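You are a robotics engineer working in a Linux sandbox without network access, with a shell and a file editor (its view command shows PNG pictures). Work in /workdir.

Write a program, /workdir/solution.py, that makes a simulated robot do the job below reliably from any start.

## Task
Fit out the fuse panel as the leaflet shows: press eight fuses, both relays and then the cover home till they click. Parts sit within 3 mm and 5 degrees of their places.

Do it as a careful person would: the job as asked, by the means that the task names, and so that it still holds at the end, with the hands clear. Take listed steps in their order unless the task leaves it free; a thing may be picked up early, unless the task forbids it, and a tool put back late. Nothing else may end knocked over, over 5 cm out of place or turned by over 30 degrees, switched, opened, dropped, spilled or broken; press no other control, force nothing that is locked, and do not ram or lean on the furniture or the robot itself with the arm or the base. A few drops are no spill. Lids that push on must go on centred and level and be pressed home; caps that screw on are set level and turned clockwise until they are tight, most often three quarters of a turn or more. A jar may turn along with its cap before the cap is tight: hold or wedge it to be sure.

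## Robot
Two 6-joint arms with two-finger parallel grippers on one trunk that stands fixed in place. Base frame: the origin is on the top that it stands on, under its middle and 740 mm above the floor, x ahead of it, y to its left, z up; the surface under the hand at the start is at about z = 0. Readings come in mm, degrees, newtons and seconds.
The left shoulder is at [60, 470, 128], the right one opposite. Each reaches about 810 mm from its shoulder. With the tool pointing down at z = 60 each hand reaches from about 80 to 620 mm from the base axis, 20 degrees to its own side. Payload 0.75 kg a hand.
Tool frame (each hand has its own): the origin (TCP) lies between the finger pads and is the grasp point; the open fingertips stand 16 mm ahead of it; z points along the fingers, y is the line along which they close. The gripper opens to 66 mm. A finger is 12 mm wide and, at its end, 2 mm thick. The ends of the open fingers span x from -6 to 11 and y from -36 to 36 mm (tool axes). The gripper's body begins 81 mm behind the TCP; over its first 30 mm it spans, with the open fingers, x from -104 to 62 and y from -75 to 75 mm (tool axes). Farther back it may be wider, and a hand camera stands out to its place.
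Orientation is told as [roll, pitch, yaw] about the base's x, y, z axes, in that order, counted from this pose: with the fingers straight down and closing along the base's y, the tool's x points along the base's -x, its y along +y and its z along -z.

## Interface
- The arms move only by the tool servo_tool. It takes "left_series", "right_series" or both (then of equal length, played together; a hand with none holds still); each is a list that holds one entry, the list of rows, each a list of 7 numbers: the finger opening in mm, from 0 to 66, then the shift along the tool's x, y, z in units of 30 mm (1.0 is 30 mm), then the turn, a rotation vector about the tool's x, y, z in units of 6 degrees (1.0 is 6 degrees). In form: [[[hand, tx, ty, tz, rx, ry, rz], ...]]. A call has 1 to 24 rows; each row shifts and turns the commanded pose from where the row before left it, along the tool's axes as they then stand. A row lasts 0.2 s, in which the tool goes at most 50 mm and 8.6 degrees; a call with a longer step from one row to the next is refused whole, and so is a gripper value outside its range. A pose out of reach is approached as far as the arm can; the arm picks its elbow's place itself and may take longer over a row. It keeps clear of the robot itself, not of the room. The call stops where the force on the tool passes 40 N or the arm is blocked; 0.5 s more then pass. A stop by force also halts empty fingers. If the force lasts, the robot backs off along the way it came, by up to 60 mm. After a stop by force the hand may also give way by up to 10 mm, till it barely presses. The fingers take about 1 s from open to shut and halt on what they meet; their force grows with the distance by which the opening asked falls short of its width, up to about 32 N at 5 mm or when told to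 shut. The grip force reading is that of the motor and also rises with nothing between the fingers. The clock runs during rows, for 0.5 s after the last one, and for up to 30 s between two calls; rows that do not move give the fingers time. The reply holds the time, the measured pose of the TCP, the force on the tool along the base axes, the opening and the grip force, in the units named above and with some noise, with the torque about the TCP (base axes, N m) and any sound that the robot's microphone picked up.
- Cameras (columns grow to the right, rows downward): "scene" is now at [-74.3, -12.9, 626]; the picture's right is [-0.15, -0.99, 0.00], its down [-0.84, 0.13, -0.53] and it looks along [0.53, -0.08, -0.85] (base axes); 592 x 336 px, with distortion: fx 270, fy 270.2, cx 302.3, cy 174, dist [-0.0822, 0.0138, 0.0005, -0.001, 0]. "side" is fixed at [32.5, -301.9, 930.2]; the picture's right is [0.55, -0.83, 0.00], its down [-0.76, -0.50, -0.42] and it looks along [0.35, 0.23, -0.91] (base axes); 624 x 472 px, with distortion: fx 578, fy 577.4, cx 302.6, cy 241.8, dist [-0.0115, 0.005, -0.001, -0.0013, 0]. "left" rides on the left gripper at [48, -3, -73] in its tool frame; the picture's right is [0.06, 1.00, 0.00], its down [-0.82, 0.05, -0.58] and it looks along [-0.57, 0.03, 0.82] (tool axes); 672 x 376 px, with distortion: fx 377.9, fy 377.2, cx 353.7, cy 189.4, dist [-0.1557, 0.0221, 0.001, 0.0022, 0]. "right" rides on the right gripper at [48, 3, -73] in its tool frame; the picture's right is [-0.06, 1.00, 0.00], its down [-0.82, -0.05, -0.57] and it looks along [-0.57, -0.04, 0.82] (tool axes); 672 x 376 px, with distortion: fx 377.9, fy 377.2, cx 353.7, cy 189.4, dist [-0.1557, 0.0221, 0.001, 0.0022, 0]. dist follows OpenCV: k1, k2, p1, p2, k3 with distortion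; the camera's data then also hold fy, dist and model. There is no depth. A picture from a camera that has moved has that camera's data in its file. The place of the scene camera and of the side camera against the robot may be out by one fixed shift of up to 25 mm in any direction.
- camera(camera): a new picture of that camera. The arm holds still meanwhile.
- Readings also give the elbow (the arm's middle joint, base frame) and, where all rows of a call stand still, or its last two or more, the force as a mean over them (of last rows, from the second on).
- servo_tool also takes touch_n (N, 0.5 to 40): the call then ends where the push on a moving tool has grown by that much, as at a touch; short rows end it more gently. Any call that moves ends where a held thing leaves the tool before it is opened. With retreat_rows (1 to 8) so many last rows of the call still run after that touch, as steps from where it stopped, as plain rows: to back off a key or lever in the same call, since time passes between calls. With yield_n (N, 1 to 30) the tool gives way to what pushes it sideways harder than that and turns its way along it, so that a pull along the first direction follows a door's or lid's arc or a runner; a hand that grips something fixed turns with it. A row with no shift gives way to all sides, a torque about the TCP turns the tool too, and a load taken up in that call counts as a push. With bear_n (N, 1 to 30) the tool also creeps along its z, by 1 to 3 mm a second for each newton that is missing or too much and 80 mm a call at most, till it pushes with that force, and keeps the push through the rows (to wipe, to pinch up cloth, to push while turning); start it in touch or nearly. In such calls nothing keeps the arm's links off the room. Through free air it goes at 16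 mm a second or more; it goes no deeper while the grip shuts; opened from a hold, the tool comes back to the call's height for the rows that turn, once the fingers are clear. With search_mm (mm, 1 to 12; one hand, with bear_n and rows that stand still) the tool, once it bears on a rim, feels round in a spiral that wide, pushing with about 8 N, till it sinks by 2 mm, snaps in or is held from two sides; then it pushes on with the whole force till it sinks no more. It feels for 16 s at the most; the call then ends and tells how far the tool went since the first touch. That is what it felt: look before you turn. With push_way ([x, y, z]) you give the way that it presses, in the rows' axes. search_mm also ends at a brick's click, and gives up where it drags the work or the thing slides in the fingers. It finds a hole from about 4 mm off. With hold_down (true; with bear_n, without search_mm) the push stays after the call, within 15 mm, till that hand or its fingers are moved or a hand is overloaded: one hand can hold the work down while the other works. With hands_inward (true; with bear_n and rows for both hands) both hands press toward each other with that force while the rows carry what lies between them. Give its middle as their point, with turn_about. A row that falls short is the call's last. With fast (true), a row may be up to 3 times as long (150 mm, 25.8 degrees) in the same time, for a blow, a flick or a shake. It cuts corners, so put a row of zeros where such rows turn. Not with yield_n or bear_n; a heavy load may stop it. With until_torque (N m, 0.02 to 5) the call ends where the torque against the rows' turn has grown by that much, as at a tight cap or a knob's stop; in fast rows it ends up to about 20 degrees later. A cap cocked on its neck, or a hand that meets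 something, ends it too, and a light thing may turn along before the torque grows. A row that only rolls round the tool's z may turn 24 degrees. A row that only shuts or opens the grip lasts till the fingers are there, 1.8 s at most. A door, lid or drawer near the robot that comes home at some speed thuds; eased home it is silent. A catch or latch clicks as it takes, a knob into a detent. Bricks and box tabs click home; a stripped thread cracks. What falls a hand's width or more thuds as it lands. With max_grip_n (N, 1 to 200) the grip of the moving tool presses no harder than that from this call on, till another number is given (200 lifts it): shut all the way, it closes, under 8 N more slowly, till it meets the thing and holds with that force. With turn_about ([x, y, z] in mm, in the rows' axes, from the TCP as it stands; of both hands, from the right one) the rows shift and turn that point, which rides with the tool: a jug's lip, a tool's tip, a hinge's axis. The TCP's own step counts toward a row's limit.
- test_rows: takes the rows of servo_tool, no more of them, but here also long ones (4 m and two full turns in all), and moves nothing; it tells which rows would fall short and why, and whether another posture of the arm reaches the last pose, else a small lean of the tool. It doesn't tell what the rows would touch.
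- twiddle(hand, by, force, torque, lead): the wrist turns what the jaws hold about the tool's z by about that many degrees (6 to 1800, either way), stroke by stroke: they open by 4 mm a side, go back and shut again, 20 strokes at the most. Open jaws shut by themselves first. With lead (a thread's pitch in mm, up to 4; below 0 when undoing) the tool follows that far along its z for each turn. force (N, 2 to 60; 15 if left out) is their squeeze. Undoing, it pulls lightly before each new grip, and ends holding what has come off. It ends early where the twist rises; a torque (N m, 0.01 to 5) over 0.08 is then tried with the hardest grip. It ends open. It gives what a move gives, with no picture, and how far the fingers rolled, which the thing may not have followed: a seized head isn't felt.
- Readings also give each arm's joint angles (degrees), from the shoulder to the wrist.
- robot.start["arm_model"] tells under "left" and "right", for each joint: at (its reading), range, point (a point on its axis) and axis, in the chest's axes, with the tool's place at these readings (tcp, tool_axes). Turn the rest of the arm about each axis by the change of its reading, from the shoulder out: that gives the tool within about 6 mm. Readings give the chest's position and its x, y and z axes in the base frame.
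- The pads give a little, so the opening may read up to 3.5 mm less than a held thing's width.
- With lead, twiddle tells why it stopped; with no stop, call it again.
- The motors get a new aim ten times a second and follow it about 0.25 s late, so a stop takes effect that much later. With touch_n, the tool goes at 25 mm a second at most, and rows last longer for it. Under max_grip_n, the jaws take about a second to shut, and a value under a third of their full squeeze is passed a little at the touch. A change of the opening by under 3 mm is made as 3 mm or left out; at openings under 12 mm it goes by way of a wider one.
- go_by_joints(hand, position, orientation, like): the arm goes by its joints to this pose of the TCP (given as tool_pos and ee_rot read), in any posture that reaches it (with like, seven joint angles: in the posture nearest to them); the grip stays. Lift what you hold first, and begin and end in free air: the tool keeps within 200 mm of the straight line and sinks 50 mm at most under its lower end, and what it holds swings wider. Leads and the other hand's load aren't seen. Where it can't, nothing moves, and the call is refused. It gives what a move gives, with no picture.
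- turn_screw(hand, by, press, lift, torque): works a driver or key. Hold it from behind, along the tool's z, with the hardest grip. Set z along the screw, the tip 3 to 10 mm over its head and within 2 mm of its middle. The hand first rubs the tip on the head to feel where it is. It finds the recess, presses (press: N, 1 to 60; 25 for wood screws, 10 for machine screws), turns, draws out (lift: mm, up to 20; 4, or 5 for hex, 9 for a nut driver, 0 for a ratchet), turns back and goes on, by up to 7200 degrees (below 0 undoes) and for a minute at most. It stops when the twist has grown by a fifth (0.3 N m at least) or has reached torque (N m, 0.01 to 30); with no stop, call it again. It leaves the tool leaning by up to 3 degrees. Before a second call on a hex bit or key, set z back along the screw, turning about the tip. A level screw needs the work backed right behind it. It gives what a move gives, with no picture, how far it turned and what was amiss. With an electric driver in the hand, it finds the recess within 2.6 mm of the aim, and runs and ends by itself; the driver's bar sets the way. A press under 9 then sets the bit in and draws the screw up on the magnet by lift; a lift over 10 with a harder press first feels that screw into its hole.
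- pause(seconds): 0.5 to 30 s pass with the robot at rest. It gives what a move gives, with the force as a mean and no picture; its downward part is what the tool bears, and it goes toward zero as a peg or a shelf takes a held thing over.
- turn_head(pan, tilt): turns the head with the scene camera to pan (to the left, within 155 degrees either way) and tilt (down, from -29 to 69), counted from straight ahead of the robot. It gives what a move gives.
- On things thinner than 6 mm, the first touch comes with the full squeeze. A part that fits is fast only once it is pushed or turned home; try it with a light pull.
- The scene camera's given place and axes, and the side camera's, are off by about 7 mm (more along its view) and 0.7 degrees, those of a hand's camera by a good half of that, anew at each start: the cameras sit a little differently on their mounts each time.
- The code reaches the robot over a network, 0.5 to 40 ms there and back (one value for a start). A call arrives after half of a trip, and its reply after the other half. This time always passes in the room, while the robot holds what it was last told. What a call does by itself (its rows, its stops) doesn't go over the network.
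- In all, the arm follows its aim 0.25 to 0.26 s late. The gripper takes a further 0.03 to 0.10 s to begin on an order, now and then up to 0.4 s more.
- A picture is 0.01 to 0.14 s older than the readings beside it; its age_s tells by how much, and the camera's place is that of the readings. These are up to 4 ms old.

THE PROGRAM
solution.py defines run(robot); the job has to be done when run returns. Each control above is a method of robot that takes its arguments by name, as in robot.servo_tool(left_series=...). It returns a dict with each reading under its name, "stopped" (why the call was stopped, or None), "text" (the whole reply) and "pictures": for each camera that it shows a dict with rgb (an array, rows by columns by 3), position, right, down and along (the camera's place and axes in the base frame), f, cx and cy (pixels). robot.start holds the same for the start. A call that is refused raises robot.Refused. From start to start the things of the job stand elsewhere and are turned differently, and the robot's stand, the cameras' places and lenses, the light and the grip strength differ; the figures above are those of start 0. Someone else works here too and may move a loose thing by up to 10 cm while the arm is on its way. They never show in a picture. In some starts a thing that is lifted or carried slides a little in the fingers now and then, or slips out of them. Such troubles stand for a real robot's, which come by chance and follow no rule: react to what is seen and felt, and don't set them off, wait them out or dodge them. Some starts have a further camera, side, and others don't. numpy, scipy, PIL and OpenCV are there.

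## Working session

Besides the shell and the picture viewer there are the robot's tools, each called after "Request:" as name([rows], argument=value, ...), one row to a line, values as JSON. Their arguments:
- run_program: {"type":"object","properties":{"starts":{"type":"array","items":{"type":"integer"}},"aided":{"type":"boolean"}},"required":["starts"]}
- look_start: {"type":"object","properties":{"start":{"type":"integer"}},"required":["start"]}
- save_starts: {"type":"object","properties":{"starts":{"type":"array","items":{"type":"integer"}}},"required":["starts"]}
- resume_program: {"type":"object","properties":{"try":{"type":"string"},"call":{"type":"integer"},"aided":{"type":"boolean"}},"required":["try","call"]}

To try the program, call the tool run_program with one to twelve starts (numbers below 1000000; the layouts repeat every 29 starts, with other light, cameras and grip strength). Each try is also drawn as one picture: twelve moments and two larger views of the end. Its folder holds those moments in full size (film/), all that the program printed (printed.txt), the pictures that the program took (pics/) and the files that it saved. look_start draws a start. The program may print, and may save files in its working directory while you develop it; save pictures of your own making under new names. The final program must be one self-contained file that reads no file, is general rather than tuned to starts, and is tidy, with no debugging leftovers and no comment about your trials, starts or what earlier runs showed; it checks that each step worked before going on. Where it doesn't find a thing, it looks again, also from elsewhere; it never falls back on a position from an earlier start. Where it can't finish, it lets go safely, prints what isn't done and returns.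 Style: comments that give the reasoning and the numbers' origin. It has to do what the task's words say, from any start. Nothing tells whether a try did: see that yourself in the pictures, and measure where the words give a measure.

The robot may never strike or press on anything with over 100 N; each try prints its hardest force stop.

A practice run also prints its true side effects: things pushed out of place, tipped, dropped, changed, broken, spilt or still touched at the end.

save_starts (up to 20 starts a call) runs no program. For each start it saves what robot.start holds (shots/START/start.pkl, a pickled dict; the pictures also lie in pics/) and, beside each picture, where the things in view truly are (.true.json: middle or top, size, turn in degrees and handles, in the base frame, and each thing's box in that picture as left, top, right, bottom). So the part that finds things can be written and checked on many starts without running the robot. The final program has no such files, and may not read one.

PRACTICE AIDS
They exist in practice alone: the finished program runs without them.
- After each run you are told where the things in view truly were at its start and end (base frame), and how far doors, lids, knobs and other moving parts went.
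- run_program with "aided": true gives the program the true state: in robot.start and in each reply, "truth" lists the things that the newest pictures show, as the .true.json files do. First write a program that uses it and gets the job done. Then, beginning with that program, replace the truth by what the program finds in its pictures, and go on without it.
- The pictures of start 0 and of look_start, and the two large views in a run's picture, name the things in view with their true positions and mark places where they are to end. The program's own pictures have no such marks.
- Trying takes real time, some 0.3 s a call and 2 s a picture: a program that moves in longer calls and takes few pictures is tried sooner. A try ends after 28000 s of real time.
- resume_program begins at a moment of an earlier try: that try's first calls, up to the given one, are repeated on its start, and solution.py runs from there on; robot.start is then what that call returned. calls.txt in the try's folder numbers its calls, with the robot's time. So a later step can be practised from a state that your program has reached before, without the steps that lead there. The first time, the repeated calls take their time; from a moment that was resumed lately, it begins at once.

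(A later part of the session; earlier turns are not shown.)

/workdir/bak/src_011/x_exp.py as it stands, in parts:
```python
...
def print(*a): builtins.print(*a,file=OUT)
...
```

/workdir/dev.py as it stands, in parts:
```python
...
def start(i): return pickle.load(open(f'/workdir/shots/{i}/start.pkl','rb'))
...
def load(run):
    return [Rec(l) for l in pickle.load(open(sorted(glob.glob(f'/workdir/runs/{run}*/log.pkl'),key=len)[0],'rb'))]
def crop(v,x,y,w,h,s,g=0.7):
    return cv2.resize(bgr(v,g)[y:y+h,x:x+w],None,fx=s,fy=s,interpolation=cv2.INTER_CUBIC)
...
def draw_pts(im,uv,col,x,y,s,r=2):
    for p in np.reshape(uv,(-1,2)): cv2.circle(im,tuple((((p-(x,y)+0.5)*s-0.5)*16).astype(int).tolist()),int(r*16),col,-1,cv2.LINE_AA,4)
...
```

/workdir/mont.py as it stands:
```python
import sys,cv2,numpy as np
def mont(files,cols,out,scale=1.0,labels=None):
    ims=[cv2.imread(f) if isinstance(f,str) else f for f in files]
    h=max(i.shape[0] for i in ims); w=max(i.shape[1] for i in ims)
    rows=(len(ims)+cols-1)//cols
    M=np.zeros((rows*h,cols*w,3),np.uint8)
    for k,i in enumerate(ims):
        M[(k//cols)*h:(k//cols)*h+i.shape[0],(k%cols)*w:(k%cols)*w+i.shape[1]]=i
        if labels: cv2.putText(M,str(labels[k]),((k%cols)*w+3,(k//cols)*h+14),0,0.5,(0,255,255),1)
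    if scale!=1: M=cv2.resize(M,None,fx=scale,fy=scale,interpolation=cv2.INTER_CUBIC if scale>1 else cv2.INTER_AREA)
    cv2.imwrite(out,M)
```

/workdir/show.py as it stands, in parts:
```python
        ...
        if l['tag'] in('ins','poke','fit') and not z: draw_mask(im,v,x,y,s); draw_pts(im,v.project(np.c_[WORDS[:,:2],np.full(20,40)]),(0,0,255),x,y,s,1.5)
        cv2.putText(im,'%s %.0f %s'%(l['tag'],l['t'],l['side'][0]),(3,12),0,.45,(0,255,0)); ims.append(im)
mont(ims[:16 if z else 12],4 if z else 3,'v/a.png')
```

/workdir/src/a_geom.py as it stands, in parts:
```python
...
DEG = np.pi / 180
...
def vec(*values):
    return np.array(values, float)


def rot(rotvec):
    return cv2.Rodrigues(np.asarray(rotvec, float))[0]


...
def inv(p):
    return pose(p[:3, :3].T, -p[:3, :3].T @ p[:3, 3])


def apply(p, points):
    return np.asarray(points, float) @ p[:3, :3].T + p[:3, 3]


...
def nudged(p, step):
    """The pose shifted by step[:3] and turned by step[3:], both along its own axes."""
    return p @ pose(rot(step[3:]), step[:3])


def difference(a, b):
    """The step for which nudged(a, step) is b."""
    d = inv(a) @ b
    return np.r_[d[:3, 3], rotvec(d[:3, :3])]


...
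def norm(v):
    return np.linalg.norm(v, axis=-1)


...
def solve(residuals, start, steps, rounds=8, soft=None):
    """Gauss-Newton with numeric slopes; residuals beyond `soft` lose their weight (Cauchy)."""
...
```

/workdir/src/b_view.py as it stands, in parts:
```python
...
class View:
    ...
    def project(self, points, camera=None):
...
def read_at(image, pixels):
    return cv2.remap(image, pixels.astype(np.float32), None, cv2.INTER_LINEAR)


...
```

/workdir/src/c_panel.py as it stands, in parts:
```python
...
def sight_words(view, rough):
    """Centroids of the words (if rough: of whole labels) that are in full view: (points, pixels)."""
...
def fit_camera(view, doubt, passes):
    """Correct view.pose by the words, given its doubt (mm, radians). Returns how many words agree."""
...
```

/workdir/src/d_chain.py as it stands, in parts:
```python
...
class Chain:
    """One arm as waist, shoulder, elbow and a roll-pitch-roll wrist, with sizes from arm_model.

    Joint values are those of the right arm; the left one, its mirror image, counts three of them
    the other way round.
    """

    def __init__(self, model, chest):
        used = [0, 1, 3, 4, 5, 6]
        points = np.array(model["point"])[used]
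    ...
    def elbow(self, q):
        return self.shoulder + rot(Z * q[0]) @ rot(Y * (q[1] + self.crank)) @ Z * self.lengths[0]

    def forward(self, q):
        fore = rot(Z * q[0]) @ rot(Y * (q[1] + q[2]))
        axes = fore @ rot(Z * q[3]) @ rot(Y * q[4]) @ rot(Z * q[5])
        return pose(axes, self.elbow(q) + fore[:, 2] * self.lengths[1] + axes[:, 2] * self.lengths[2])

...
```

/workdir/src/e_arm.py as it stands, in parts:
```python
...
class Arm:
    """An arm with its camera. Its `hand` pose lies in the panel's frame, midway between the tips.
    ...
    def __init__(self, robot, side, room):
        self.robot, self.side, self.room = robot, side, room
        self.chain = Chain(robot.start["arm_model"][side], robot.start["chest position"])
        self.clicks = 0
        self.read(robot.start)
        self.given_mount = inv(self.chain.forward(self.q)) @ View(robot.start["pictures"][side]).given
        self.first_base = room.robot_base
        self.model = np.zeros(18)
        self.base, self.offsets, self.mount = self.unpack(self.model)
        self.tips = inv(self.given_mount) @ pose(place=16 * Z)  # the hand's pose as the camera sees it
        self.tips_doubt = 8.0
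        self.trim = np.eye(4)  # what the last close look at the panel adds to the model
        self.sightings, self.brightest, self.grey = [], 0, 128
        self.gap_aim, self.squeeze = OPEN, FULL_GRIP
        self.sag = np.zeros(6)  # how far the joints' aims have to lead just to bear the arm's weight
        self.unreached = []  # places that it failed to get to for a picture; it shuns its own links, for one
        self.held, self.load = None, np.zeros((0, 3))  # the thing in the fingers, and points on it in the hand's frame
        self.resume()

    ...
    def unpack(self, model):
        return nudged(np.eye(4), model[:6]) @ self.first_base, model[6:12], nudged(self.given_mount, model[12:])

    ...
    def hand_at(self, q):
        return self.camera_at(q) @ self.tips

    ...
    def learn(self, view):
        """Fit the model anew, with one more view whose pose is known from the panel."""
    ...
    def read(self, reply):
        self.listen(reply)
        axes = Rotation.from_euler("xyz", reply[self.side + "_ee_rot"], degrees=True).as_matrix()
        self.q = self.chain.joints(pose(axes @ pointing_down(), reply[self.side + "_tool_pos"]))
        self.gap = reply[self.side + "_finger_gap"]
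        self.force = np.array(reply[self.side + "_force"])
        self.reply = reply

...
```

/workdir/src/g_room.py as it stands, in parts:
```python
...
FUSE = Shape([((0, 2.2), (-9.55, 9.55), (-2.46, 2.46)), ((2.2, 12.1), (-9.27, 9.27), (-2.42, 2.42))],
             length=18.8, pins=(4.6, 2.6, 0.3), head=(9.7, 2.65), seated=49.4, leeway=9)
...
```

```bash
cd /workdir && python3 - <<'E'
from dev import *
ims=[]
for run,ts in (('044_start148',(445,458,1030,1360,1369,1503)),('044_start147',None)):
    L=[l for l in load(run) if l['kind']=='pic' and 'part' in l and l['tag'] in('ins','lift')]
    if ts is None: L=L[:2]
    else: L=[l for l in L if round(l['t']) in ts]
    for l in L:
        v=l['v']; v.pose=l.get('fitted',v.pose); c=v.project(apply(l['part'],(3,0,0))); w,h,s=100,64,4.4; x,y=(c-(50,32)).astype(int)
        im=crop(v,x,y,w,h,s,0.7); draw_pts(im,v.project(apply(l['part'],FUSE.solids[0])),(0,255,255),x,y,s,1.5)
        cv2.putText(im,'%s %.0f %s'%(l['tag'],l['t'],(inv(v.pose)@l['part'])[:3,3].round(1)),(3,12),0,.45,(0,255,0)); ims.append(im)
mont(ims,3,'v/a.png')
E
cat src/f_outline.py
```

```text
# ---------------------------------------------------------------- outlines

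def corners_of(box):
    return np.array(np.meshgrid(*box, indexing="ij"), float).reshape(3, -1).T


def outline(view, corners, p):
    """Points on the silhouette of some convex solids at pose p, a few pixels apart, and the outward normals."""
    pixels = [view.project(apply(p, c)).astype(np.float32) for c in corners]
    hulls = [cv2.convexHull(uv, returnPoints=False)[:, 0] for uv in pixels]
    sides = []
    for uv, hull in zip(pixels, hulls):
        along = uv[np.roll(hull, -1)] - uv[hull]
        sides.append(along[:, ::-1] * vec(1, -1) / (norm(along)[:, None] + 1e-9))
    points, normals = [np.zeros((0, 3))], [np.zeros((0, 2))]
    for k, hull in enumerate(hulls):
        for a, b, normal in zip(hull, np.roll(hull, -1), sides[k]):
            length = norm(pixels[k][b] - pixels[k][a])
            if not 4 < length < 1000:
                continue
            share = np.linspace(2, length - 2, min(int(length / 2), 30))[:, None] / length
            line = corners[k][a] + share * (corners[k][b] - corners[k][a])
            just_outside = view.project(apply(p, line)) + 0.2 * normal
            for uv, other, outward in zip(pixels, hulls, sides):
                covered = (((just_outside[:, None] - uv[other]) * outward).sum(-1) < 0).all(1)
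                line, just_outside = line[~covered], just_outside[~covered]
            points.append(line)
            normals.append(np.tile(normal, (len(line), 1)))
    return np.vstack(points), np.vstack(normals)


def find_edges(image, pixels, normals, reach, floor):
    """Where, along each normal, an image of `how much like the thing` drops to nothing.

    The drop is judged against the level inside, so that a dim face counts as much as a bright one.
    Returns the offsets in pixels and whether a drop above `floor` was there.
    """
    steps = np.arange(-reach - 2, reach + 2.1, 0.5)
    lines = pixels[:, None] + normals[:, None] * steps[:, None]
    sideways = normals[:, None, ::-1] * vec(1, -1)
    profile = np.mean([read_at(image, lines + side * sideways) for side in (-1, 0, 1)], axis=0)
    drop = profile[:, :-8] - profile[:, 8:]
    slope = np.maximum(profile[:, :-2] - profile[:, 2:], 0)
    score = drop * slope[:, 3:-3] / (np.abs(profile[:, :-8]) + np.abs(profile[:, 8:]) + 4 * floor) ** 1.7
    best, each = score.argmax(1), np.arange(len(pixels))
    near = best[:, None] + np.arange(7)
    weight = slope[each[:, None], near] ** 2 + 1e-12
    return (weight * steps[1:-1][near]).sum(1) / weight.sum(1), drop[each, best] > floor


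def fit_outline(layers, prior, doubt, reaches, start=None):
    """The pose, near `prior` within `doubt` (six values along its axes), whose outlines fit best.

    A layer is (view, image, floor, solids). Returns the pose and, for each layer, the share of its
    visible outline that lies on an edge.
    """
    step = np.zeros(6) if start is None else difference(prior, start)
    for reach in reaches:
        sightings = []
        for view, image, floor, solids in layers:
            points, normals = outline(view, solids, nudged(prior, step))
            pixels = view.project(apply(nudged(prior, step), points))
            visible = view.shows(pixels)
            points, normals, pixels = points[visible], normals[visible], pixels[visible]
            offsets, found = find_edges(image, pixels, normals, reach, floor) if len(points) else (np.zeros(0), [])
            edges = pixels + normals * offsets[:, None]
            sightings.append((view, points[found], normals[found], edges[found], len(points)))

        def misses(s):
            p = nudged(prior, s)
            return [((view.project(apply(p, points)) - edges) * normals).sum(1) for view, points, normals, edges, _ in sightings]

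        noise, count = 0.2 + 0.15 * reach, sum(map(len, misses(step)))
        step = solve(lambda s: np.r_[np.concatenate(misses(s)) / noise, s / doubt], step, np.repeat((0.02, 1e-3), 3), 5,
                     np.r_[np.ones(count), np.full(6, 9)])
    return nudged(prior, step), [(np.abs(miss) < 1).sum() / max(seen[-1], 12) for miss, seen in zip(misses(step), sightings)]
```

View /workdir/v/a.png

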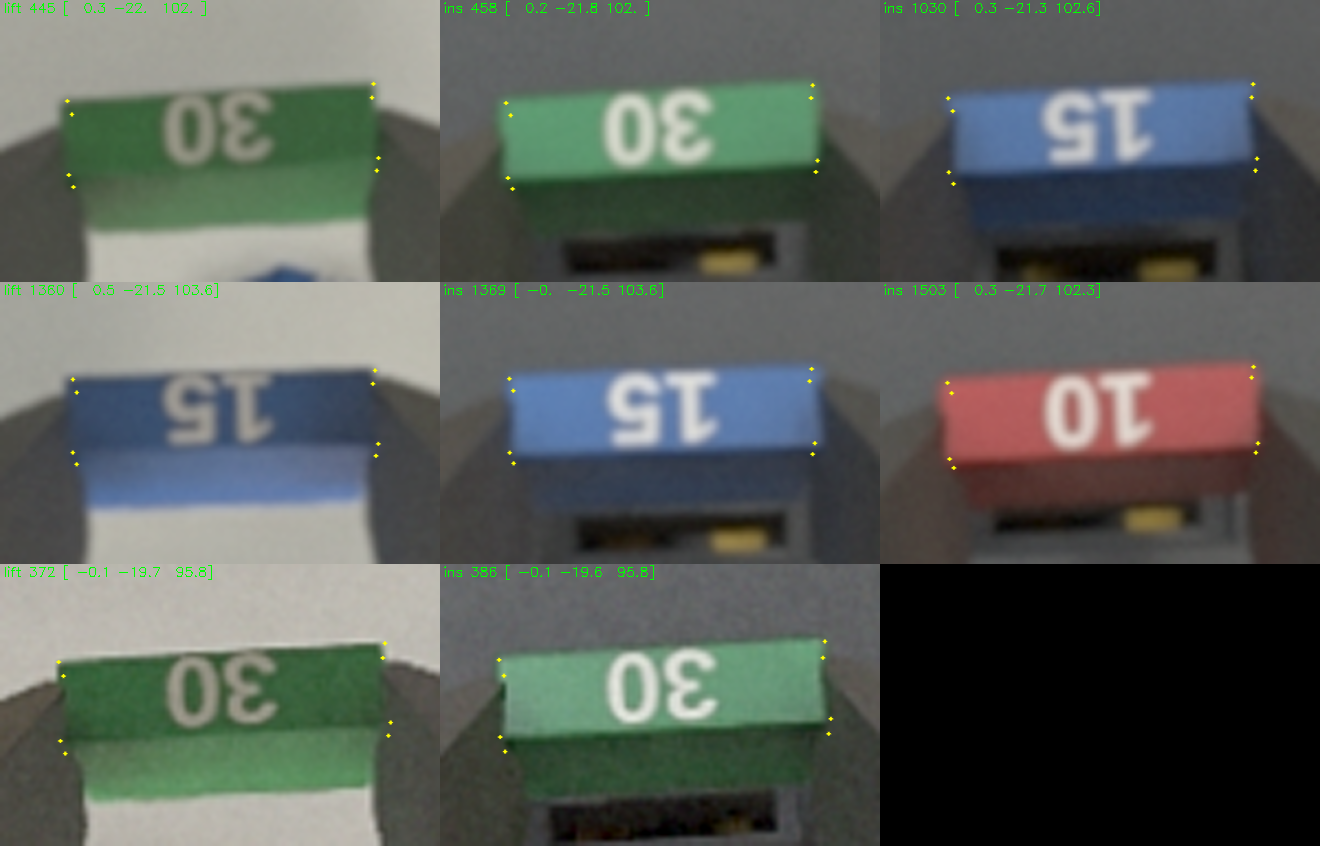

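```bash
cd /workdir && python3 - <<'E'
import re,numpy as np,glob
def nums(s): return [float(x) for x in re.findall(r'-?\d+\.?\d*(?:e-?\d+)?',s)]
for d in sorted(glob.glob('runs/044*')+glob.glob('runs/037*')):
    T=open(d+'/out.txt').read().splitlines(); out=[]; name=''; last=None
    for i,b in enumerate(T):
        w=b.split()
        if w[1:2]==['take']: name=w[2]; side=w[-2][0]
        if w[1:2]==['true']: last=nums(b)
        if name!='relay' and w[1:2]==['heard'] and 'snap' in b and ' true ' in T[i+1]: n=nums(T[i+1]); out.append('%s%.1f'%('' if side=='r' else 'l',n[8]))
        if w[1:2]==['MISSED']: out.append('M%.1f/%d'%(last[8],last[3]))
    print(d[5:],' '.join(out))
E
```

```text
037_start130 44.6 45.5 47.1 44.7 44.8 44.6 44.3 l43.8
037_start131 45.1 44.9 46.6 45.3 44.1 44.2 43.8 l43.4
037_start132 44.8 44.7 44.9 44.8 44.0 44.2 44.6 43.3
037_start133 46.8 45.9 45.2 44.4 44.1 45.4 l43.6
037_start134 47.4 45.7 45.0 45.5 45.8 44.3 44.1
037_start135 45.0 45.0 45.8 44.9 44.6 44.5 44.0 45.0
037_start136 45.0 44.3 44.4 44.7 44.5 44.7 44.2 44.0
037_start137 46.0 46.4 45.1 45.3 45.5 44.2 44.3 45.5
037_start138 44.6 46.4 46.1 45.9 45.5 43.9 45.8 l43.3
037_start139 47.9 45.0 44.4 44.2 44.3 44.9 l45.1 l43.8
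037_start140 46.6 45.4 44.4 44.5 43.5 44.9 43.4 44.9
037_start141 45.0 44.8 46.9 44.4 44.6 44.2 45.5
044_start141 44.9 44.6 44.6 45.0 45.5 45.8 43.8 45.0
044_start142 45.5 45.1 45.0 45.7 43.7 45.5 43.8 45.9
044_start143 44.4 44.6 44.8 44.6 44.1 43.9 43.9 44.4 M57.2/5
044_start144 44.9 45.2 44.5 45.1 44.3 44.5 44.3 44.1
044_start145 45.2 45.6 45.4 44.4 44.3 44.2 l44.1 l44.9
044_start146 45.6 45.2 45.7 44.9 44.0 43.8 44.1 43.9
044_start147 45.3 44.5 45.6 44.8 44.0 44.7 43.9 44.2
044_start148 M45.0/2 M45.2/2 M45.0/2 M45.0/2 M45.9/6 45.2 46.0 46.6 M45.4/2 M44.8/2 M48.2/5 M45.5/6 M45.2/6 45.2 43.8 43.3 43.8 M43.2/2 43.1
044_start149 45.3 45.3 44.9 44.3 47.1 43.7 44.0 l44.0
044_start150 44.8 45.4 45.3 46.8 44.8 44.8 44.4 43.8
044_start151 44.4 44.9 46.2 44.2 44.2 43.5 l45.8 l45.6
044_start152 46.5 46.2 45.5 45.0 44.2 44.1 46.9 44.2
```

```bash
cd /workdir && cat src/j_parts.py
```

```text
# ---------------------------------------------------------------- telling the parts apart

# What makes a patch worth a closer look, against the table's grey: the span of hues in degrees, and
# the least chroma. Wood has the hue of orange, but under half its chroma.
COLOURS = {"red": (-15, 9, 0.25), "brown": (9, 25, 0.13), "orange": (25, 41, 0.44), "yellow": (41, 65, 0.3),
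           "green": (105, 165, 0.18), "blue": (-165, -118, 0.25)}


def hue_and_chroma(tone):
    red, green, blue = np.moveaxis(tone, -1, 0)
    return np.arctan2(0.866 * (green - blue), red - (green + blue) / 2) / DEG, np.ptp(tone, axis=-1)


def colour_of(face, views):
    """The name of a fuse, by a grid of points on one of its faces in some close views.

    With the pictures' gamma undone, glare adds the same to each channel and leaves hue and chroma
    alone. Brown, which is only a dark orange, then has a chroma of 0.3, the others of 0.7 to 2.
    """
    hue, chroma = hue_and_chroma(np.median([view.sample(view.tone, face) ** 2.2 for view in views], axis=(0, 1, 2)))
    hues = {"red": -1, "orange": 20, "yellow": 46, "green": 129, "blue": -131}
    return "brown" if chroma < 0.55 and abs(hue) < 90 else min(hues, key=lambda name: abs(hues[name] - hue))


def body_layer(name, view):
    """What fit_outline needs to find a part's edges: its own hue, or for a relay its darkness."""
    if name == "relay":
        return view, 1.1 - view.tone.mean(2), 0.05, RELAY.solids
    own = np.mean(COLOURS[name][:2]) * DEG
    return view, view.tone @ np.float32(np.cos(own - vec(0, 120, 240) * DEG)), 0.04, FUSE.solids


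def head_layer(name, view):
    """The same for the face of its head alone: a relay's label is white, a fuse outshines the panel."""
    if name == "relay":
        return view, view.tone.mean(2), 0.05, [RELAY.head]
    return view, body_layer(name, view)[1] + 0.5 * view.tone.max(2), 0.045, [FUSE.head]


def painted(view, blocks, grow):
    """A mask of the pixels that show some blocks, each made larger by `grow`."""
    mask = np.zeros(view.clear.shape, np.uint8)
    for p, box in blocks:
        points = apply(p, skin(np.array(box) + vec(-grow, grow), 25))
        local = apply(inv(view.pose), points)
        points = points[local[:, 2] > 0.45 * norm(local)]
        if len(points) > 2:
            cv2.fillConvexPoly(mask, cv2.convexHull(view.project(points).round().astype(np.int32)), 1)
    return mask > 0


class Blob:
    """A patch of a part's colour: where its line of sight comes to rest, and how large it is there."""

    def __init__(self, name, view, contour, room):
        self.name, self.view = name, view
        self.rim = cv2.convexHull(contour)[:, 0]
        self.rays = view.rays(self.rim)[:, :2].astype(np.float32)
        moments = cv2.moments(self.rays * 1000)
        self.ray = view.pose[:3, :3] @ vec(moments["m10"] / moments["m00"], moments["m01"] / moments["m00"], 1000) / 1000
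        half = shape_of(name).half[2]
        # It lies on the highest top that is under its line of sight.
        self.level = max(level for level in LEVELS if level <= room.top_under(self.at(level + half)))
        self.point = self.at(self.level + half)

    def at(self, height):
        eye = self.view.pose[:3, 3]
        return eye + self.ray * (height - eye[2]) / min(self.ray[2], -0.05)

    def sides(self, point):
        """Its least and greatest side in mm, if it were at that point."""
        return np.sort(cv2.minAreaRect(self.rays * 1000)[1]) / 1000 * apply(inv(self.view.pose), point)[2]


def blobs_in(view, room):
    """All patches that may be a loose part, and the dark bars that may be the cover's handle."""
    scale = view.focal[0] / view.pose[2, 3]  # pixels to the mm
    hue, chroma = hue_and_chroma(cv2.GaussianBlur(view.tone, (0, 0), 0.7))
    masks = [(name, (hue > low) & (hue <= high) & (chroma > least), chroma + 0.05) for name, (low, high, least) in COLOURS.items()]
    grey = cv2.blur(view.tone.max(2), (2, 2))
    table = np.where(painted(view, room.tops()[1:], 2.5) | (view.clear < 1), np.float32(1), grey)
    ground = np.minimum(cv2.morphologyEx(table, cv2.MORPH_CLOSE, np.ones((int(45 * scale),) * 2)), 1.1)  # wipes out a relay
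    # A relay in the board's shadow only stands out at a darker level.
    masks += [("relay", (table < share * ground) & (chroma < 0.13), 1 / (grey + 0.02)) for share in 0.66 * 0.88 ** np.arange(9)]
    inside = cv2.erode(view.clear, np.ones((5, 5)), borderValue=0)
    blobs = []
    for name, mask, strength in masks:
        size = int((3 if name == "relay" else 1.2) * scale + 2) | 1
        mask = cv2.morphologyEx(np.uint8(mask), cv2.MORPH_OPEN, np.ones((size, size)))
        for contour in cv2.findContours(mask, cv2.RETR_EXTERNAL, cv2.CHAIN_APPROX_NONE)[0]:
            rim = np.float32(contour[:, 0])
            if cv2.contourArea(contour) < 25 or read_at(inside, rim[None]).mean() < 0.85:
                continue
            outward = (rim - rim.mean(0)) / (norm(rim - rim.mean(0))[:, None] + 1e-6)
            inner, outer, beyond = (np.log(read_at(strength, (rim + way * outward)[None]) + 1e-3) for way in (-2, 2.5, 7))
            blob = Blob(name, view, contour, room)
            blob.sharp = np.median(inner - outer - np.clip(outer - beyond, 0, 0.15)) > 0.3  # unlike a shadow
            short, long = blob.sides(blob.point)
            if name == "relay" and blob.sharp and abs(blob.sides(blob.at(HANDLE_TOP))[1] - 48) < 9 and 7 < short < 30:
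                blob.name, blob.point = "cover", blob.at(HANDLE_TOP - 3)
            elif not ((12 < short < 34 and 18 < long < 40) if name == "relay" else (blob.sharp and 2.5 < short < 20 and 11 < long < 26)):
                continue
            if (within(blob.point, TABLE.mean(0)[:2], np.ptp(TABLE, axis=0)[:2] / 2 + 40)
                    and not hidden(view.pose[:3, 3], blob.point[None], room.surroundings())[0]
                    and all(other.name != blob.name or norm(other.point - blob.point) > 10 or blob.sharp > other.sharp for other in blobs)):
                blobs.append(blob)
    return blobs
```

```bash
cd /workdir && cat > st9.py <<'E'
from dev import *
import re
from scipy.special import erf
from scipy.optimize import least_squares
def nums(s): return [float(x) for x in re.findall(r'-?\d+\.?\d*(?:e-?\d+)?',s)]
def blur_of(v,tips):
    out=[]
    for way in (-1,1):
        P=v.project(apply(tips,[(x,way*33,0) for x in np.linspace(-2,3,8)]),np.eye(4)); d=P[-1]-P[0]; n=vec(d[1],-d[0])/norm(d); s=np.arange(-7,7.1,0.5)
        pr=read_at(v.rgb.mean(2),P[:,None]+n*s[:,None]).mean(0)
        r=least_squares(lambda p:p[0]+p[1]*erf((s-p[2])/p[3]/2**.5)-pr,[pr.mean(),(pr[-1]-pr[0])/2,0,1]); out.append(abs(r.x[3]))
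    return np.mean(out),v.rgb.mean()
if __name__=='__main__':
  for d in sorted(sum([glob.glob('runs/%s*'%r) for r in sys.argv[1:]],[])):
    L=load(d[5:]); P=[l for l in L if l['kind']=='pic' and l['side']=='right']; v=[l for l in P if l['tag']=='cal'][-1]['v']
    T=open(d+'/out.txt').read().splitlines()
    dz=[];g=[];side='r';zz=[]
    for a,b in zip(T,T[1:]):
        w=b.split()
        if w[1:2]==['take']: side=w[-2][0]; name=w[2]
        if side!='r': continue
        if w[1:2]==['down'] and ' true ' in a and len(nums(b))==8 and name!='relay': dz.append(nums(a)[3]+0.0-nums(b)[4])
        if w[1:2]==['grip'] and name!='relay': n=nums(b); g.append((n[4]-n[1],n[6]-n[3]))
        if 'refit take' in b: zz.append(nums(b)[-4])
    print(d[5:],'blur %.2f mean %.0f'%blur_of(v,P[-1]['tips']),'t-b %.1f'%np.median(dz) if dz else '', 'grip',np.median(g,0).round(1),'table %.1f'%np.median(zz))
E
python3 st9.py 044 037 033 | sort -k3
```

```text
037_start138 blur 0.46 mean 105 t-b -0.1 grip [ 0.3 -0.5] table -1.0
037_start130 blur 0.50 mean 136 t-b 0.3 grip [ 0.5 -0.2] table -0.9
044_start145 blur 0.51 mean 123 t-b 0.0 grip [ 0.6 -0.5] table -0.7
044_start149 blur 0.55 mean 128 t-b 0.5 grip [-0.2 -0.2] table -0.9
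037_start131 blur 0.58 mean 104 t-b 0.1 grip [ 0.5 -0.6] table -0.5
037_start135 blur 0.60 mean 105 t-b 1.0 grip [-0.2 -0.4] table -0.4
044_start147 blur 0.61 mean 100 t-b 0.3 grip [ 0.4 -0.5] table 0.1
033_start121 blur 0.62 mean 96 t-b 0.4 grip [0.3 0.1] table -2.0
033_start124 blur 0.63 mean 106 t-b 0.1 grip [ 0.2 -0.5] table -1.5
037_start141 blur 0.63 mean 111 t-b 1.1 grip [-0.3 -0.2] table 0.7
033_start120 blur 0.63 mean 123 t-b 0.3 grip [0.4 0.2] table -1.3
037_start136 blur 0.64 mean 108 t-b 0.6 grip [0.1 0.1] table -0.9
044_start141 blur 0.64 mean 111 t-b 0.3 grip [ 0.4 -0.2] table 0.8
033_start117 blur 0.64 mean 118 t-b 0.2 grip [0.3 0.6] table -1.5
037_start137 blur 0.67 mean 121 t-b 0.1 grip [ 0.1 -0.3] table -0.7
044_start142 blur 0.71 mean 101 t-b 1.2 grip [-0.3 -0.1] table -0.5
044_start150 blur 0.71 mean 118 t-b 0.5 grip [-0.  -0.3] table -1.6
037_start139 blur 0.72 mean 117 t-b 0.7 grip [-0.2 -0.1] table -1.9
044_start152 blur 0.73 mean 112 t-b 0.5 grip [ 0.  -0.2] table -0.4
033_start116 blur 0.74 mean 110 t-b 0.7 grip [-0.4 -0.3] table 0.2
037_start132 blur 0.78 mean 143 t-b 0.7 grip [-0.1 -0.4] table -1.1
033_start122 blur 0.87 mean 114 t-b 0.5 grip [ 0.2 -0.3] table -0.0
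033_start126 blur 0.89 mean 126 t-b 0.1 grip [ 0.1 -0.4] table -1.5
044_start151 blur 0.91 mean 95 t-b 0.9 grip [-0.1  0.1] table -1.1
044_start144 blur 0.93 mean 113 t-b 0.5 grip [ 0.5 -0.2] table -0.6
037_start140 blur 0.95 mean 97 t-b 0.6 grip [0.2 0. ] table -1.1
033_start125 blur 0.96 mean 101 t-b 1.3 grip [-1.   0.4] table -1.0
044_start143 blur 0.98 mean 108 t-b 1.1 grip [0.  0.6] table -1.3
033_start119 blur 0.99 mean 131 t-b 0.6 grip [-0.5 -0. ] table -1.9
044_start146 blur 0.99 mean 94 t-b 1.2 grip [-0.2 -0.2] table 0.9
037_start133 blur 1.02 mean 122 t-b 0.2 grip [0.7 0.5] table -1.7
033_start123 blur 1.02 mean 124 t-b 0.5 grip [-0.2 -0.3] table -0.1
033_start118 blur 1.03 mean 99 t-b 0.4 grip [ 0.3 -0.1] table -0.9
033_start127 blur 1.10 mean 96 t-b 1.6 grip [-0.9  0.4] table -2.6
044_start148 blur 1.11 mean 112 t-b 3.6 grip [-1.9  0.8] table 5.0
037_start134 blur 1.51 mean 115 t-b 1.0 grip [-0.6  0. ] table -1.4
```

```bash
cd /workdir && cat > cal.py <<'E'
from dev import *
S0=start(0)
def setup(run,side):
    L=load(run); P=[l for l in L if l['kind']=='pic' and l['side']==side]
    arm=Arm.__new__(Arm); arm.chain=Chain(S0['arm_model'][side],S0['chest position']); arm.side=side
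    l=P[0]; arm.given_mount=inv(arm.chain.forward(l['q']))@l['view']['given']
    arm.first_base=l['view']['pose']@inv(l['view']['given'])
    arm.tips=P[-1]['tips']; arm.trim=np.eye(4); arm.model=np.zeros(18); arm.sightings=[]
    arm.base,arm.offsets,arm.mount=arm.unpack(arm.model)
    return arm,P
if __name__=='__main__':
    arm,P=setup(sys.argv[1],sys.argv[2])
    C=[l for l in P if l['tag']=='cal' and 'fitted' in l]
    for l in C: arm.q=l['q']; v=l['v']; v.pose=l['fitted']; arm.learn(v)
    print(arm.model/np.r_[1,1,1,[DEG]*9,1,1,1,[DEG]*3],(arm.mount@arm.tips)[:3,3])
    for l in P:
        if 'fitted' in l and (l['tag']=='cal' or l['t']<float(sys.argv[3])):
            v=l['v']; v.pose=l['fitted']; p,u=sight_words(v,False)
            print(l['tag'],'%.0f'%l['t'],(l['q']/DEG).round(0),len(p),'rms %.2f'%np.sqrt(np.mean((v.project(p)-u)**2)),difference(arm.hand_at(l['q']),l['fitted']@arm.tips)/np.repeat((1,DEG),3))
E
python3 cal.py 044_start148 right 470; python3 cal.py 044_start151 left 100
```

```text
[23.39  8.42  0.85 -0.24 -0.08  0.5  -0.52 -0.36  0.18  2.35 -0.55 -1.68  0.4   8.87 -3.    0.87  0.42  0.11] [-0.95  0.88 15.63]
cal 63 [ 48.  26.  61.  24.  69. 134.] 20 rms 0.21 [ 0.39 -0.22 -0.17 -0.03 -0.19  0.05]
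cal 74 [  63.   11.  103.  -35.   27. -135.] 14 rms 0.45 [-0.72 -0.29  0.21 -0.06  0.58 -0.01]
cal 78 [  68.   37.   44.  -36.   95. -101.] 11 rms 0.19 [-0.11  0.43 -0.43  0.06  0.28 -0.14]
cal 88 [ 56.  11. 103.   8.  22. 169.] 16 rms 0.21 [ 0.97 -0.27  0.02 -0.47 -0.1  -0.18]
cal 99 [ 76.  23.  73. -49.  77. -94.] 12 rms 0.13 [ 0.07  0.19  0.75 -0.01 -0.46 -0.16]
cal 107 [40. 42. 52. 45. 93. 87.] 14 rms 0.15 [-0.52  0.17 -0.32  0.33  0.2   0.56]
ins 453 [ 72.  28.  90. -53.  58. -79.] 4 rms 0.47 [ 0.3   0.89  2.33 -0.26  0.1   0.11]
ins 458 [ 69.  30.  89. -54.  55. -81.] 4 rms 0.65 [ 1.16  2.33  1.68 -0.65  0.09  0.34]
[11.33 12.93  0.47 -0.   -0.02 -0.47  0.6  -1.08  0.4  -2.72 -1.68 -3.72 -2.56  3.2  14.81  0.05  0.35 -0.04] [-1.4   0.08 18.2 ]
cal 9 [ -47.   30.   53.  -29.   79. -120.] 20 rms 0.12 [ 0.26  0.17  0.43 -0.27  0.33 -0.1 ]
cal 20 [-64.  12.  99.  32.  28. 144.] 14 rms 0.20 [-0.73  0.17 -0.19  0.37  0.11  0.22]
cal 31 [ -58.    7.   95.   -1.   35. -171.] 18 rms 0.16 [-0.08  0.57  0.    0.18 -0.11  0.06]
cal 41 [-70.  51.  14.  39. 110. 113.] 14 rms 0.07 [ 0.25 -0.67  0.09  0.21  0.02  0.06]
cal 69 [-58.  40.  46.   4. 105.  22.] 20 rms 0.21 [ 0.04  0.35 -8.92 -0.26 -2.02 -0.02]
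cal 77 [ -51.    9.   92.  -25.   42. -137.] 20 rms 0.17 [ 0.4  -0.87 -0.   -0.3   0.05 -0.3 ]
```

```bash
cd /workdir && cat > cal2.py <<'E'
from cal import *
D=[]
for d in sorted(sum([glob.glob('runs/%s*'%r) for r in ('028','031','033','037','044')],[])):
    try: L=load(d[5:])
    except Exception as e: print(d,e); continue
    for side in ('right','left'):
        P=[l for l in L if l['kind']=='pic' and l['side']==side]
        if not P: continue
        ch=Chain(S0['arm_model'][side],S0['chest position']); l=P[0]
        e=dict(run=d[5:],side=side,gm=inv(ch.forward(l['q']))@l['view']['given'],base=l['view']['pose']@inv(l['view']['given']),tips=P[-1]['tips'],cal=[],more=[],take=[])
        for l in P:
            if 'fitted' in l and l['tag']=='cal': e['cal'].append((l['q'],l['fitted']))
            elif 'fitted' in l:
                v=l['v']; v.pose=l['fitted']
                if fit_camera(v,(10,3*DEG),(False,False))>=8: e['more'].append((l['q'],v.pose,l['tag']))
            elif 'part' in l and l['tag']=='take' and l['name']!='relay' and l['view']['pose'][2,2]>-0.5:
                e['take'].append((l['q'],inv(l['view']['pose'])@l['part']))
        if len(e['cal'])>=4: D.append(e)
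pickle.dump(D,open('/tmp/cal.pkl','wb')); print(len(D),sum(len(e['more']) for e in D),sum(len(e['take']) for e in D))
E
time python3 cal2.py; cat src/a_geom.py
```

```text
104 877 435
from itertools import cycle, islice, product

import cv2
import numpy as np
from scipy import ndimage
from scipy.spatial.transform import Rotation

# ---------------------------------------------------------------- geometry
# Lengths are in mm and angles in radians unless a name says otherwise. A pose is a 4 x 4 matrix.

DEG = np.pi / 180
X, Y, Z = np.eye(3)


def vec(*values):
    return np.array(values, float)


def rot(rotvec):
    return cv2.Rodrigues(np.asarray(rotvec, float))[0]


def rotvec(matrix):
    return Rotation.from_matrix(matrix).as_rotvec()


def pose(matrix=np.eye(3), place=(0, 0, 0)):
    result = np.eye(4)
    result[:3, :3] = matrix
    result[:3, 3] = place
    return result


def flat_pose(x, y, yaw, z=0.0):
    return pose(rot(Z * yaw), (x, y, z))


def inv(p):
    return pose(p[:3, :3].T, -p[:3, :3].T @ p[:3, 3])


def apply(p, points):
    return np.asarray(points, float) @ p[:3, :3].T + p[:3, 3]


def shifted(p, shift):
    return pose(p[:3, :3], p[:3, 3] + shift)


def nudged(p, step):
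    """The pose shifted by step[:3] and turned by step[3:], both along its own axes."""
    return p @ pose(rot(step[3:]), step[:3])


def difference(a, b):
    """The step for which nudged(a, step) is b."""
    d = inv(a) @ b
    return np.r_[d[:3, 3], rotvec(d[:3, :3])]


def yaw_of(p):
    return np.arctan2(p[1, 0], p[0, 0])


def norm(v):
    return np.linalg.norm(v, axis=-1)


def pointing_down(yaw=0.0, lean=0.0):
    """Tool axes with the fingers down; lean > 0 lifts the side of the hand's camera."""
    return rot(Z * yaw) @ rot(Y * (np.pi + lean))


def solve(residuals, start, steps, rounds=8, soft=None):
    """Gauss-Newton with numeric slopes; residuals beyond `soft` lose their weight (Cauchy)."""
    x = np.array(start, float)
    steps = np.broadcast_to(steps, x.shape)
    for _ in range(rounds):
        r = residuals(x)
        slopes = np.array([residuals(x + d) - r for d in np.diag(steps)]).T
        weight = np.ones_like(r) if soft is None else 1 / np.sqrt(1 + (r / soft) ** 2)
        change = np.linalg.lstsq(slopes * weight[:, None], -r * weight, rcond=None)[0]
        x += change * steps
        if np.abs(change).max() < 0.1:
            break
    return x

real	1m37.284s
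user	1m35.970s
sys	0m1.056s
```

```bash
cd /workdir && cat > cal3.py <<'E'
from cal import *
D=pickle.load(open('/tmp/cal.pkl','rb'))
CH={s:Chain(S0['arm_model'][s],S0['chest position']) for s in('right','left')}
def torques(ch,q):
    r1=rot(Z*q[0]); fore=r1@rot(Y*(q[1]+q[2])); f4=fore@rot(Z*q[3]); f5=f4@rot(Y*q[4]); f6=f5@rot(Z*q[5])
    el=ch.elbow(q); wr=el+fore[:,2]*ch.lengths[1]
    M=[(0.8,(ch.shoulder+el)/2+0.2*(el-ch.shoulder)),(0.7,(el+wr)/2),(0.9,wr+f6@vec(MX,0,80))]
    ax=[(r1[:,1],ch.shoulder,0),(r1[:,1],el,1),(fore[:,2],wr,2),(f4[:,1],wr,2),(f5[:,2],wr,2)]
    return np.r_[0,[sum(np.cross(p-o,-Z*9.81e-3*m)@a for m,p in M[k:]) for a,o,k in ax]]
MX=-12
def model(e,x,q,T,G):
    base=nudged(np.eye(4),x[:6])@e['base']; mount=nudged(e['gm'],x[12:18])
    return base@CH[e['side']].forward(q+x[6:12]+(G[0]+x[18:24])*T+(G[1]+x[24:30])*np.tanh(T/0.05))@mount
def fit(e,S,tipsd=None,G=np.zeros((2,6)),gd=np.zeros((2,6)),soft=3,sc=(0.5,0.3),md=0.6,od=2):
    doubt=np.r_[30,30,2,vec(.2,.2,4)*DEG,np.full(6,od*DEG),6,6,6,np.full(3,md*DEG),np.ravel(gd)*DEG]; free=doubt>0
    scat=np.repeat((sc[0],sc[1]*DEG),3); T=[torques(CH[e['side']],s[0]) for s in S]
    def full(y): x=np.zeros(30); x[free]=y; return x
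    def res(y):
        x=full(y); r=np.r_[np.ravel([difference(s[1]@e['tips'],model(e,x,s[0],t,G)@e['tips'])/scat for s,t in zip(S,T)]),y/doubt[free]]
        if tipsd: r=np.r_[r,((nudged(e['gm'],x[12:18])@e['tips'])[:3,3]-TIP0[e['side']])/tipsd]
        return r
    y=solve(res,np.zeros(free.sum()),doubt[free]/100,3); y=solve(res,y,doubt[free]/100,4,soft)
    return full(y)
TIP0={'right':vec(3.3,0,15.3),'left':vec(3.3,-0.3,15.3)}
def test(name,only=None,**k):
    G=k.get('G',np.zeros((2,6))); E=[];TZ=[]; bad=[]
    for e in D:
        if only and not any(o in e['run'] for o in only): continue
        x=fit(e,e['cal'],**k); ch=CH[e['side']]
        r=[difference(model(e,x,s[0],torques(ch,s[0]),G)@e['tips'],s[1]@e['tips'])/np.repeat((1,DEG),3) for s in e['more'] if s[2] in('ins','up')]
        z=[(model(e,x,q,torques(ch,q),G)@p)[2,3]-2.46 for q,p in e['take']]
        E+=r; TZ+=z
        if z and abs(np.median(z)+0.8)>2.2: bad.append('%s%s %.1f'%(e['run'][9:],e['side'][0],np.median(z)))
    print(name,'ins rms',np.sqrt(np.mean(np.square(E),0)),'mean',np.mean(E,0),'take z %.2f sd %.2f'%(np.mean(TZ),np.std(TZ)),bad,flush=True)
if __name__=='__main__':
    test('A'); test('B1',tipsd=1); test('B.5',tipsd=.5)
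E
time python3 cal3.py
```

```text
A ins rms [0.9  0.77 1.1  0.27 1.1  0.22] mean [-0.58  0.23  0.9   0.11  0.87  0.13] take z -0.60 sd 1.59 ['106r 1.6', '106r 3.3', '148r 5.2', '151l 2.2']
B1 ins rms [0.89 0.75 1.07 0.26 1.1  0.22] mean [-0.57  0.23  0.89  0.11  0.88  0.13] take z -0.72 sd 1.06 ['148r 3.1']
B.5 ins rms [0.87 0.73 1.05 0.25 1.11 0.22] mean [-0.55  0.25  0.88  0.1   0.88  0.13] take z -0.66 sd 0.95 ['148r 2.5']
real	0m35.753s
user	0m35.882s
sys	0m0.044s
```

```bash
cd /workdir && cat > cal4.py <<'E'
from cal3 import *
import cal3
# fit each arm with all its sightings and free gravity terms; look at their spread
for name,gd in (('none',np.zeros((2,6))),('lin',[[0,.5,1,3,3,5],[0]*6]),('sign',[[0]*6,[0,0,0,1.5,1.5,1.5]]),('both',[[0,.5,1,3,3,5],[0,0,0,1.5,1.5,1.5]])):
    X=[];R=[]
    for e in D[::2]+D[1::6]:
        S=e['cal']+[s for s in e['more']][::2][:8]
        if len(S)<10: continue
        x=fit(e,S,tipsd=1,gd=np.array(gd,float)); X.append(np.r_[x[18:]/DEG,(nudged(e['gm'],x[12:18])@e['tips'])[:3,3]])
        R+=[difference(model(e,x,s[0],torques(CH[e['side']],s[0]),np.zeros((2,6)))@e['tips'],s[1]@e['tips'])/np.repeat((1,DEG),3) for s in S]
    print(name,len(X),'rms',np.sqrt(np.mean(np.square(R),0)),'\n  mean',np.mean(X,0),'\n  sd  ',np.std(X,0),flush=True)
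print(np.array([torques(CH['right'],s[0]) for s in D[0]['cal']]))
E
time python3 cal4.py
```

```text
none 50 rms [0.55 0.47 0.39 0.22 0.61 0.15] 
  mean [ 0.    0.    0.    0.    0.    0.    0.    0.    0.    0.    0.    0.    3.51  0.15 15.01] 
  sd   [0.   0.   0.   0.   0.   0.   0.   0.   0.   0.   0.   0.   0.43 0.29 0.53]
lin 50 rms [0.5  0.41 0.37 0.23 0.59 0.16] 
  mean [ 0.    0.01 -0.24 -0.05  0.39 -0.2   0.    0.    0.    0.    0.    0.    3.53  0.17 14.97] 
  sd   [0.   0.02 0.09 0.29 0.36 0.49 0.   0.   0.   0.   0.   0.   0.45 0.29 0.69]
sign 50 rms [0.54 0.45 0.39 0.22 0.6  0.14] 
  mean [ 0.    0.    0.    0.    0.    0.    0.    0.    0.    0.02  0.03 -0.13  3.59  0.14 15.05] 
  sd   [0.   0.   0.   0.   0.   0.   0.   0.   0.   0.09 0.07 0.44 0.4  0.29 0.68]
both 50 rms [0.47 0.38 0.37 0.24 0.59 0.15] 
  mean [ 0.    0.01 -0.25 -0.38  0.22 -0.12  0.    0.    0.    0.12  0.04 -0.22  3.56  0.16 15.  ] 
  sd   [0.   0.02 0.1  0.49 0.67 0.23 0.   0.   0.   0.15 0.13 0.44 0.41 0.28 0.66]
[[ 0.    5.39  3.81 -0.26  0.12 -0.  ]
 [ 0.    8.59  3.47 -0.04 -0.21  0.  ]
 [ 0.    3.6   3.69  0.17  0.21 -0.  ]
 [ 0.    8.56  3.48  0.05 -0.19  0.  ]
 [ 0.    6.26  3.51  0.46 -0.13 -0.  ]
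 [ 0.    6.61  3.54 -0.14 -0.06  0.  ]]
real	0m59.170s
user	0m59.312s
sys	0m0.032s
```

```bash
cd /workdir && cat > cal5.py <<'E'
from cal3 import *
G=np.zeros((2,6)); U=np.r_[1,1,1,[DEG]*9,1,1,1,[DEG]*3]
for e in D:
    if not any(k in e['run']+e['side'][0] for k in('148r','151l','106r','147r')): continue
    ch=CH[e['side']]; print(e['run'],e['side'])
    for name,S,k in (('cal',e['cal'],dict(tipsd=.5)),('cal+more',e['cal']+e['more'][::3],dict(tipsd=.5)),('od4',e['cal'],dict(tipsd=.5,od=4))):
        x=fit(e,S,**k); print(' ',name,(x[:18]/U).round(1),'take z',np.round([(model(e,x,q,torques(ch,q),G)@p)[2,3]-2.46 for q,p in e['take']],1)[:5])
        if name=='cal':
            for s in e['cal']: print('     ',(s[0]/DEG).round(),difference(model(e,x,s[0],torques(ch,s[0]),G)@e['tips'],s[1]@e['tips'])/np.repeat((1,DEG),3))
    print('  take q',[(q/DEG).round() for q,p in e['take'][:2]])
E
python3 cal5.py
```

```text
028_start106 right
  cal [ 17.8   8.4  -0.9  -0.1  -0.1  -0.4  -0.4  -0.3   0.1   0.7  -0.7   1.9  -2.3   4.8 -11.1   0.2  -0.4  -0. ] take z [-1.3 -0.1 -0.6 -1.1 -0.9]
      [ 43.  17.  75.  27.  67. 127.] [ 1.21  0.16  0.06  0.1  -0.36  0.09]
      [ 73.  45.  48. -46. 108. -73.] [-0.38  1.22  0.25  0.49 -0.05  0.46]
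      [  58.    3.  115.  -30.   20. -146.] [-0.89 -0.38 -0.04 -0.1   0.44 -0.16]
      [ 74.  25.  81. -49.  79. -82.] [ 0.85 -0.09  0.58 -0.08 -0.58  0.03]
      [ 43.  40.  51.  33. 102.  73.] [-0.75  0.25 -0.73  0.21  0.46  0.12]
      [ 50.   4. 114.  23.  19. 148.] [ 0.06 -1.38 -0.21 -0.67  0.13 -0.58]
  cal+more [ 19.3   8.   -0.7  -0.1  -0.4  -0.1  -0.4  -0.3   0.1   0.8  -0.7   2.2  -2.5   5.3 -11.1   0.4  -0.3   0. ] take z [-1.9  0.4 -0.1 -1.6 -1.5]
  od4 [ 15.1  10.5  -0.8  -0.1  -0.1   0.1  -0.8  -0.3   0.1   0.7  -0.7   2.1  -2.5   4.8 -11.1   0.2  -0.3  -0.1] take z [-1.3 -0.1 -0.6 -1.1 -0.9]
  take q [array([  50.,   14.,  125.,   73.,   39., -118.]), array([   7.,   31.,   96.,   16.,   97., -163.])]
031_start106 right
  cal [ 18.    8.   -1.1  -0.1  -0.1  -0.3  -0.4  -0.3   0.1   0.7  -0.6   2.   -2.1   4.5 -11.4   0.2  -0.4  -0.1] take z [-2.9 -1.3 -1.3 -0.1 -0.5]
      [ 43.  17.  75.  27.  67. 127.] [ 0.77  0.01  0.11  0.11 -0.39  0.07]
      [ 73.  46.  47. -46. 108. -73.] [-0.14  1.02  0.3   0.44 -0.09  0.38]
      [  58.    3.  114.  -31.   21. -145.] [-1.25 -0.35 -0.19 -0.13  0.62 -0.15]
      [ 74.  25.  81. -50.  79. -82.] [ 0.49 -0.01  0.54 -0.05 -0.48  0.07]
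      [ 43.  40.  51.  33. 101.  73.] [-0.98  0.41 -0.72  0.25  0.5   0.13]
      [ 50.   4. 114.  24.  19. 147.] [ 0.33 -1.32 -0.06 -0.77  0.07 -0.56]
  cal+more [ 18.    8.   -1.1  -0.1  -0.1  -0.3  -0.4  -0.3   0.1   0.7  -0.6   2.   -2.1   4.5 -11.4   0.2  -0.4  -0.1] take z [-2.9 -1.3 -1.3 -0.1 -0.5]
  od4 [ 15.4  10.   -1.1  -0.1  -0.1   0.2  -0.8  -0.3   0.1   0.7  -0.6   2.2  -2.3   4.5 -11.4   0.3  -0.3  -0.1] take z [-2.9 -1.3 -1.3 -0.1 -0.5]
  take q [array([  49.,   15.,  125.,   73.,   39., -119.]), array([  50.,    6.,  137.,   79.,   38., -126.])]
044_start147 right
  cal [25.8  8.1 -0.6 -0.1 -0.1  1.7 -0.2 -0.   0.3 -2.2  0.2  2.   0.1  3.1 -1.7 -0.1  0.2  0.3] take z [-0.4 -0.3  0.4 -0.4 -0. ]
      [ 42.  17.  74.  27.  67. 126.] [-0.18 -0.21 -0.14 -0.05 -0.09 -0.03]
      [ 72.  45.  47. -43. 108. -71.] [-0.47  0.86  0.24  0.23  0.22  0.3 ]
      [  58.   -5.  111.  -18.   30. -154.] [-0.22  0.21 -0.16  0.14  0.14  0.14]
      [ 73.  24.  81. -46.  80. -82.] [ 0.78 -1.04  0.35 -0.49 -0.45 -0.29]
      [ 32.  33.  55.  50. 100.  82.] [ 0.21  0.57 -0.03  0.14 -0.16  0.07]
      [ 50.   1. 115.  25.  19. 150.] [-0.04 -0.28 -0.19 -0.15  0.26 -0.15]
  cal+more [25.7  7.8 -1.1 -0.2 -0.3  1.2 -0.2  0.   0.1 -2.2  0.2  1.7  1.   3.4 -1.8  0.  -0.2 -0. ] take z [-1.2 -1.1 -0.2 -1.6 -0.8]
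  od4 [24.8  8.9 -0.5 -0.1 -0.1  1.9 -0.3 -0.   0.3 -2.2  0.2  2.1 -0.   3.2 -1.7 -0.1  0.3  0.2] take z [-0.4 -0.3  0.4 -0.3 -0. ]
  take q [array([  48.,   11.,  130.,   78.,   36., -121.]), array([  48.,   11.,  130.,   78.,   36., -120.])]
044_start148 right
  cal [23.   7.7  0.5 -0.2 -0.2  0.3 -0.6 -0.2  0.1  2.4 -0.6 -1.8  0.3  8.  -4.7  0.8  0.3  0. ] take z [2.3 2.4 2.3 2.5 3. ]
      [ 48.  26.  61.  24.  69. 134.] [ 0.14 -0.12 -0.39 -0.02 -0.21 -0.01]
      [  63.   11.  103.  -35.   27. -135.] [-0.83 -0.14  0.21 -0.06  0.6  -0.01]
      [  68.   37.   44.  -36.   95. -101.] [-0.51  0.31 -1.12  0.03  0.29 -0.12]
      [ 56.  11. 103.   8.  22. 169.] [ 0.77 -0.32  0.1  -0.42 -0.1  -0.21]
      [ 76.  23.  73. -49.  77. -94.] [ 0.11  0.26  0.58 -0.   -0.45 -0.1 ]
      [40. 42. 52. 45. 93. 87.] [-0.58  0.69 -0.33  0.4   0.17  0.52]
  cal+more [23.2  6.6  1.3 -0.2 -0.6  0.2 -0.7  0.3 -0.1  2.6 -0.7 -1.8  0.6  6.8 -6.1  0.8 -0.  -0.2] take z [-1.1 -1.1 -1.3 -1.4 -0.4]
  od4 [19.  10.4  0.5 -0.2 -0.2  0.8 -1.1 -0.2  0.1  2.4 -0.6 -2.   0.4  8.  -4.7  0.8  0.2  0.1] take z [2.3 2.3 2.2 2.5 3. ]
  take q [array([  54.,   17.,  122.,   77.,   33., -113.]), array([  59.,   16.,  123.,   91.,   20., -112.])]
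044_start151 left
  cal [11.7 12.1 -1.5 -0.2 -0.1 -0.4  0.6 -0.9  0.3 -2.7 -1.6 -3.7 -2.6  3.3 11.3  0.1  0.3 -0. ] take z [-0.3 -0.7 -1.  -1.   1.6]
      [ -47.   30.   53.  -29.   79. -120.] [ 0.04  0.66  0.31 -0.22  0.32 -0.12]
      [-64.  12.  99.  32.  28. 144.] [-0.67  0.1  -0.14  0.32  0.11  0.22]
      [ -58.    7.   95.   -1.   35. -171.] [-0.1   0.5  -0.02  0.18 -0.09  0.05]
      [-70.  51.  14.  39. 110. 113.] [ 0.37 -0.99  0.16  0.17  0.    0.1 ]
      [-58.  40.  46.   4. 105.  22.] [-0.83  0.41 -9.36 -0.27 -2.04 -0.02]
      [ -51.    9.   92.  -25.   42. -137.] [ 0.4  -0.77  0.01 -0.26  0.06 -0.31]
  cal+more [12.1 14.3 -0.   0.1 -0.4 -0.5  0.6 -0.6  0.3 -3.  -1.8 -3.7 -2.8  3.4 11.3  0.3  0.4 -0. ] take z [-2.3 -1.8 -2.1 -1.8  0.8]
  od4 [ 7.8  9.7 -1.5 -0.1 -0.1 -1.   1.1 -0.9  0.3 -2.7 -1.6 -3.9 -2.4  3.2 11.3  0.   0.2  0.1] take z [-0.4 -0.7 -1.1 -1.   1.5]
  take q [array([-67.,  45.,  72., -52.,  49.,  91.]), array([-60.,  27., 106., -65.,  46., 115.])]
```

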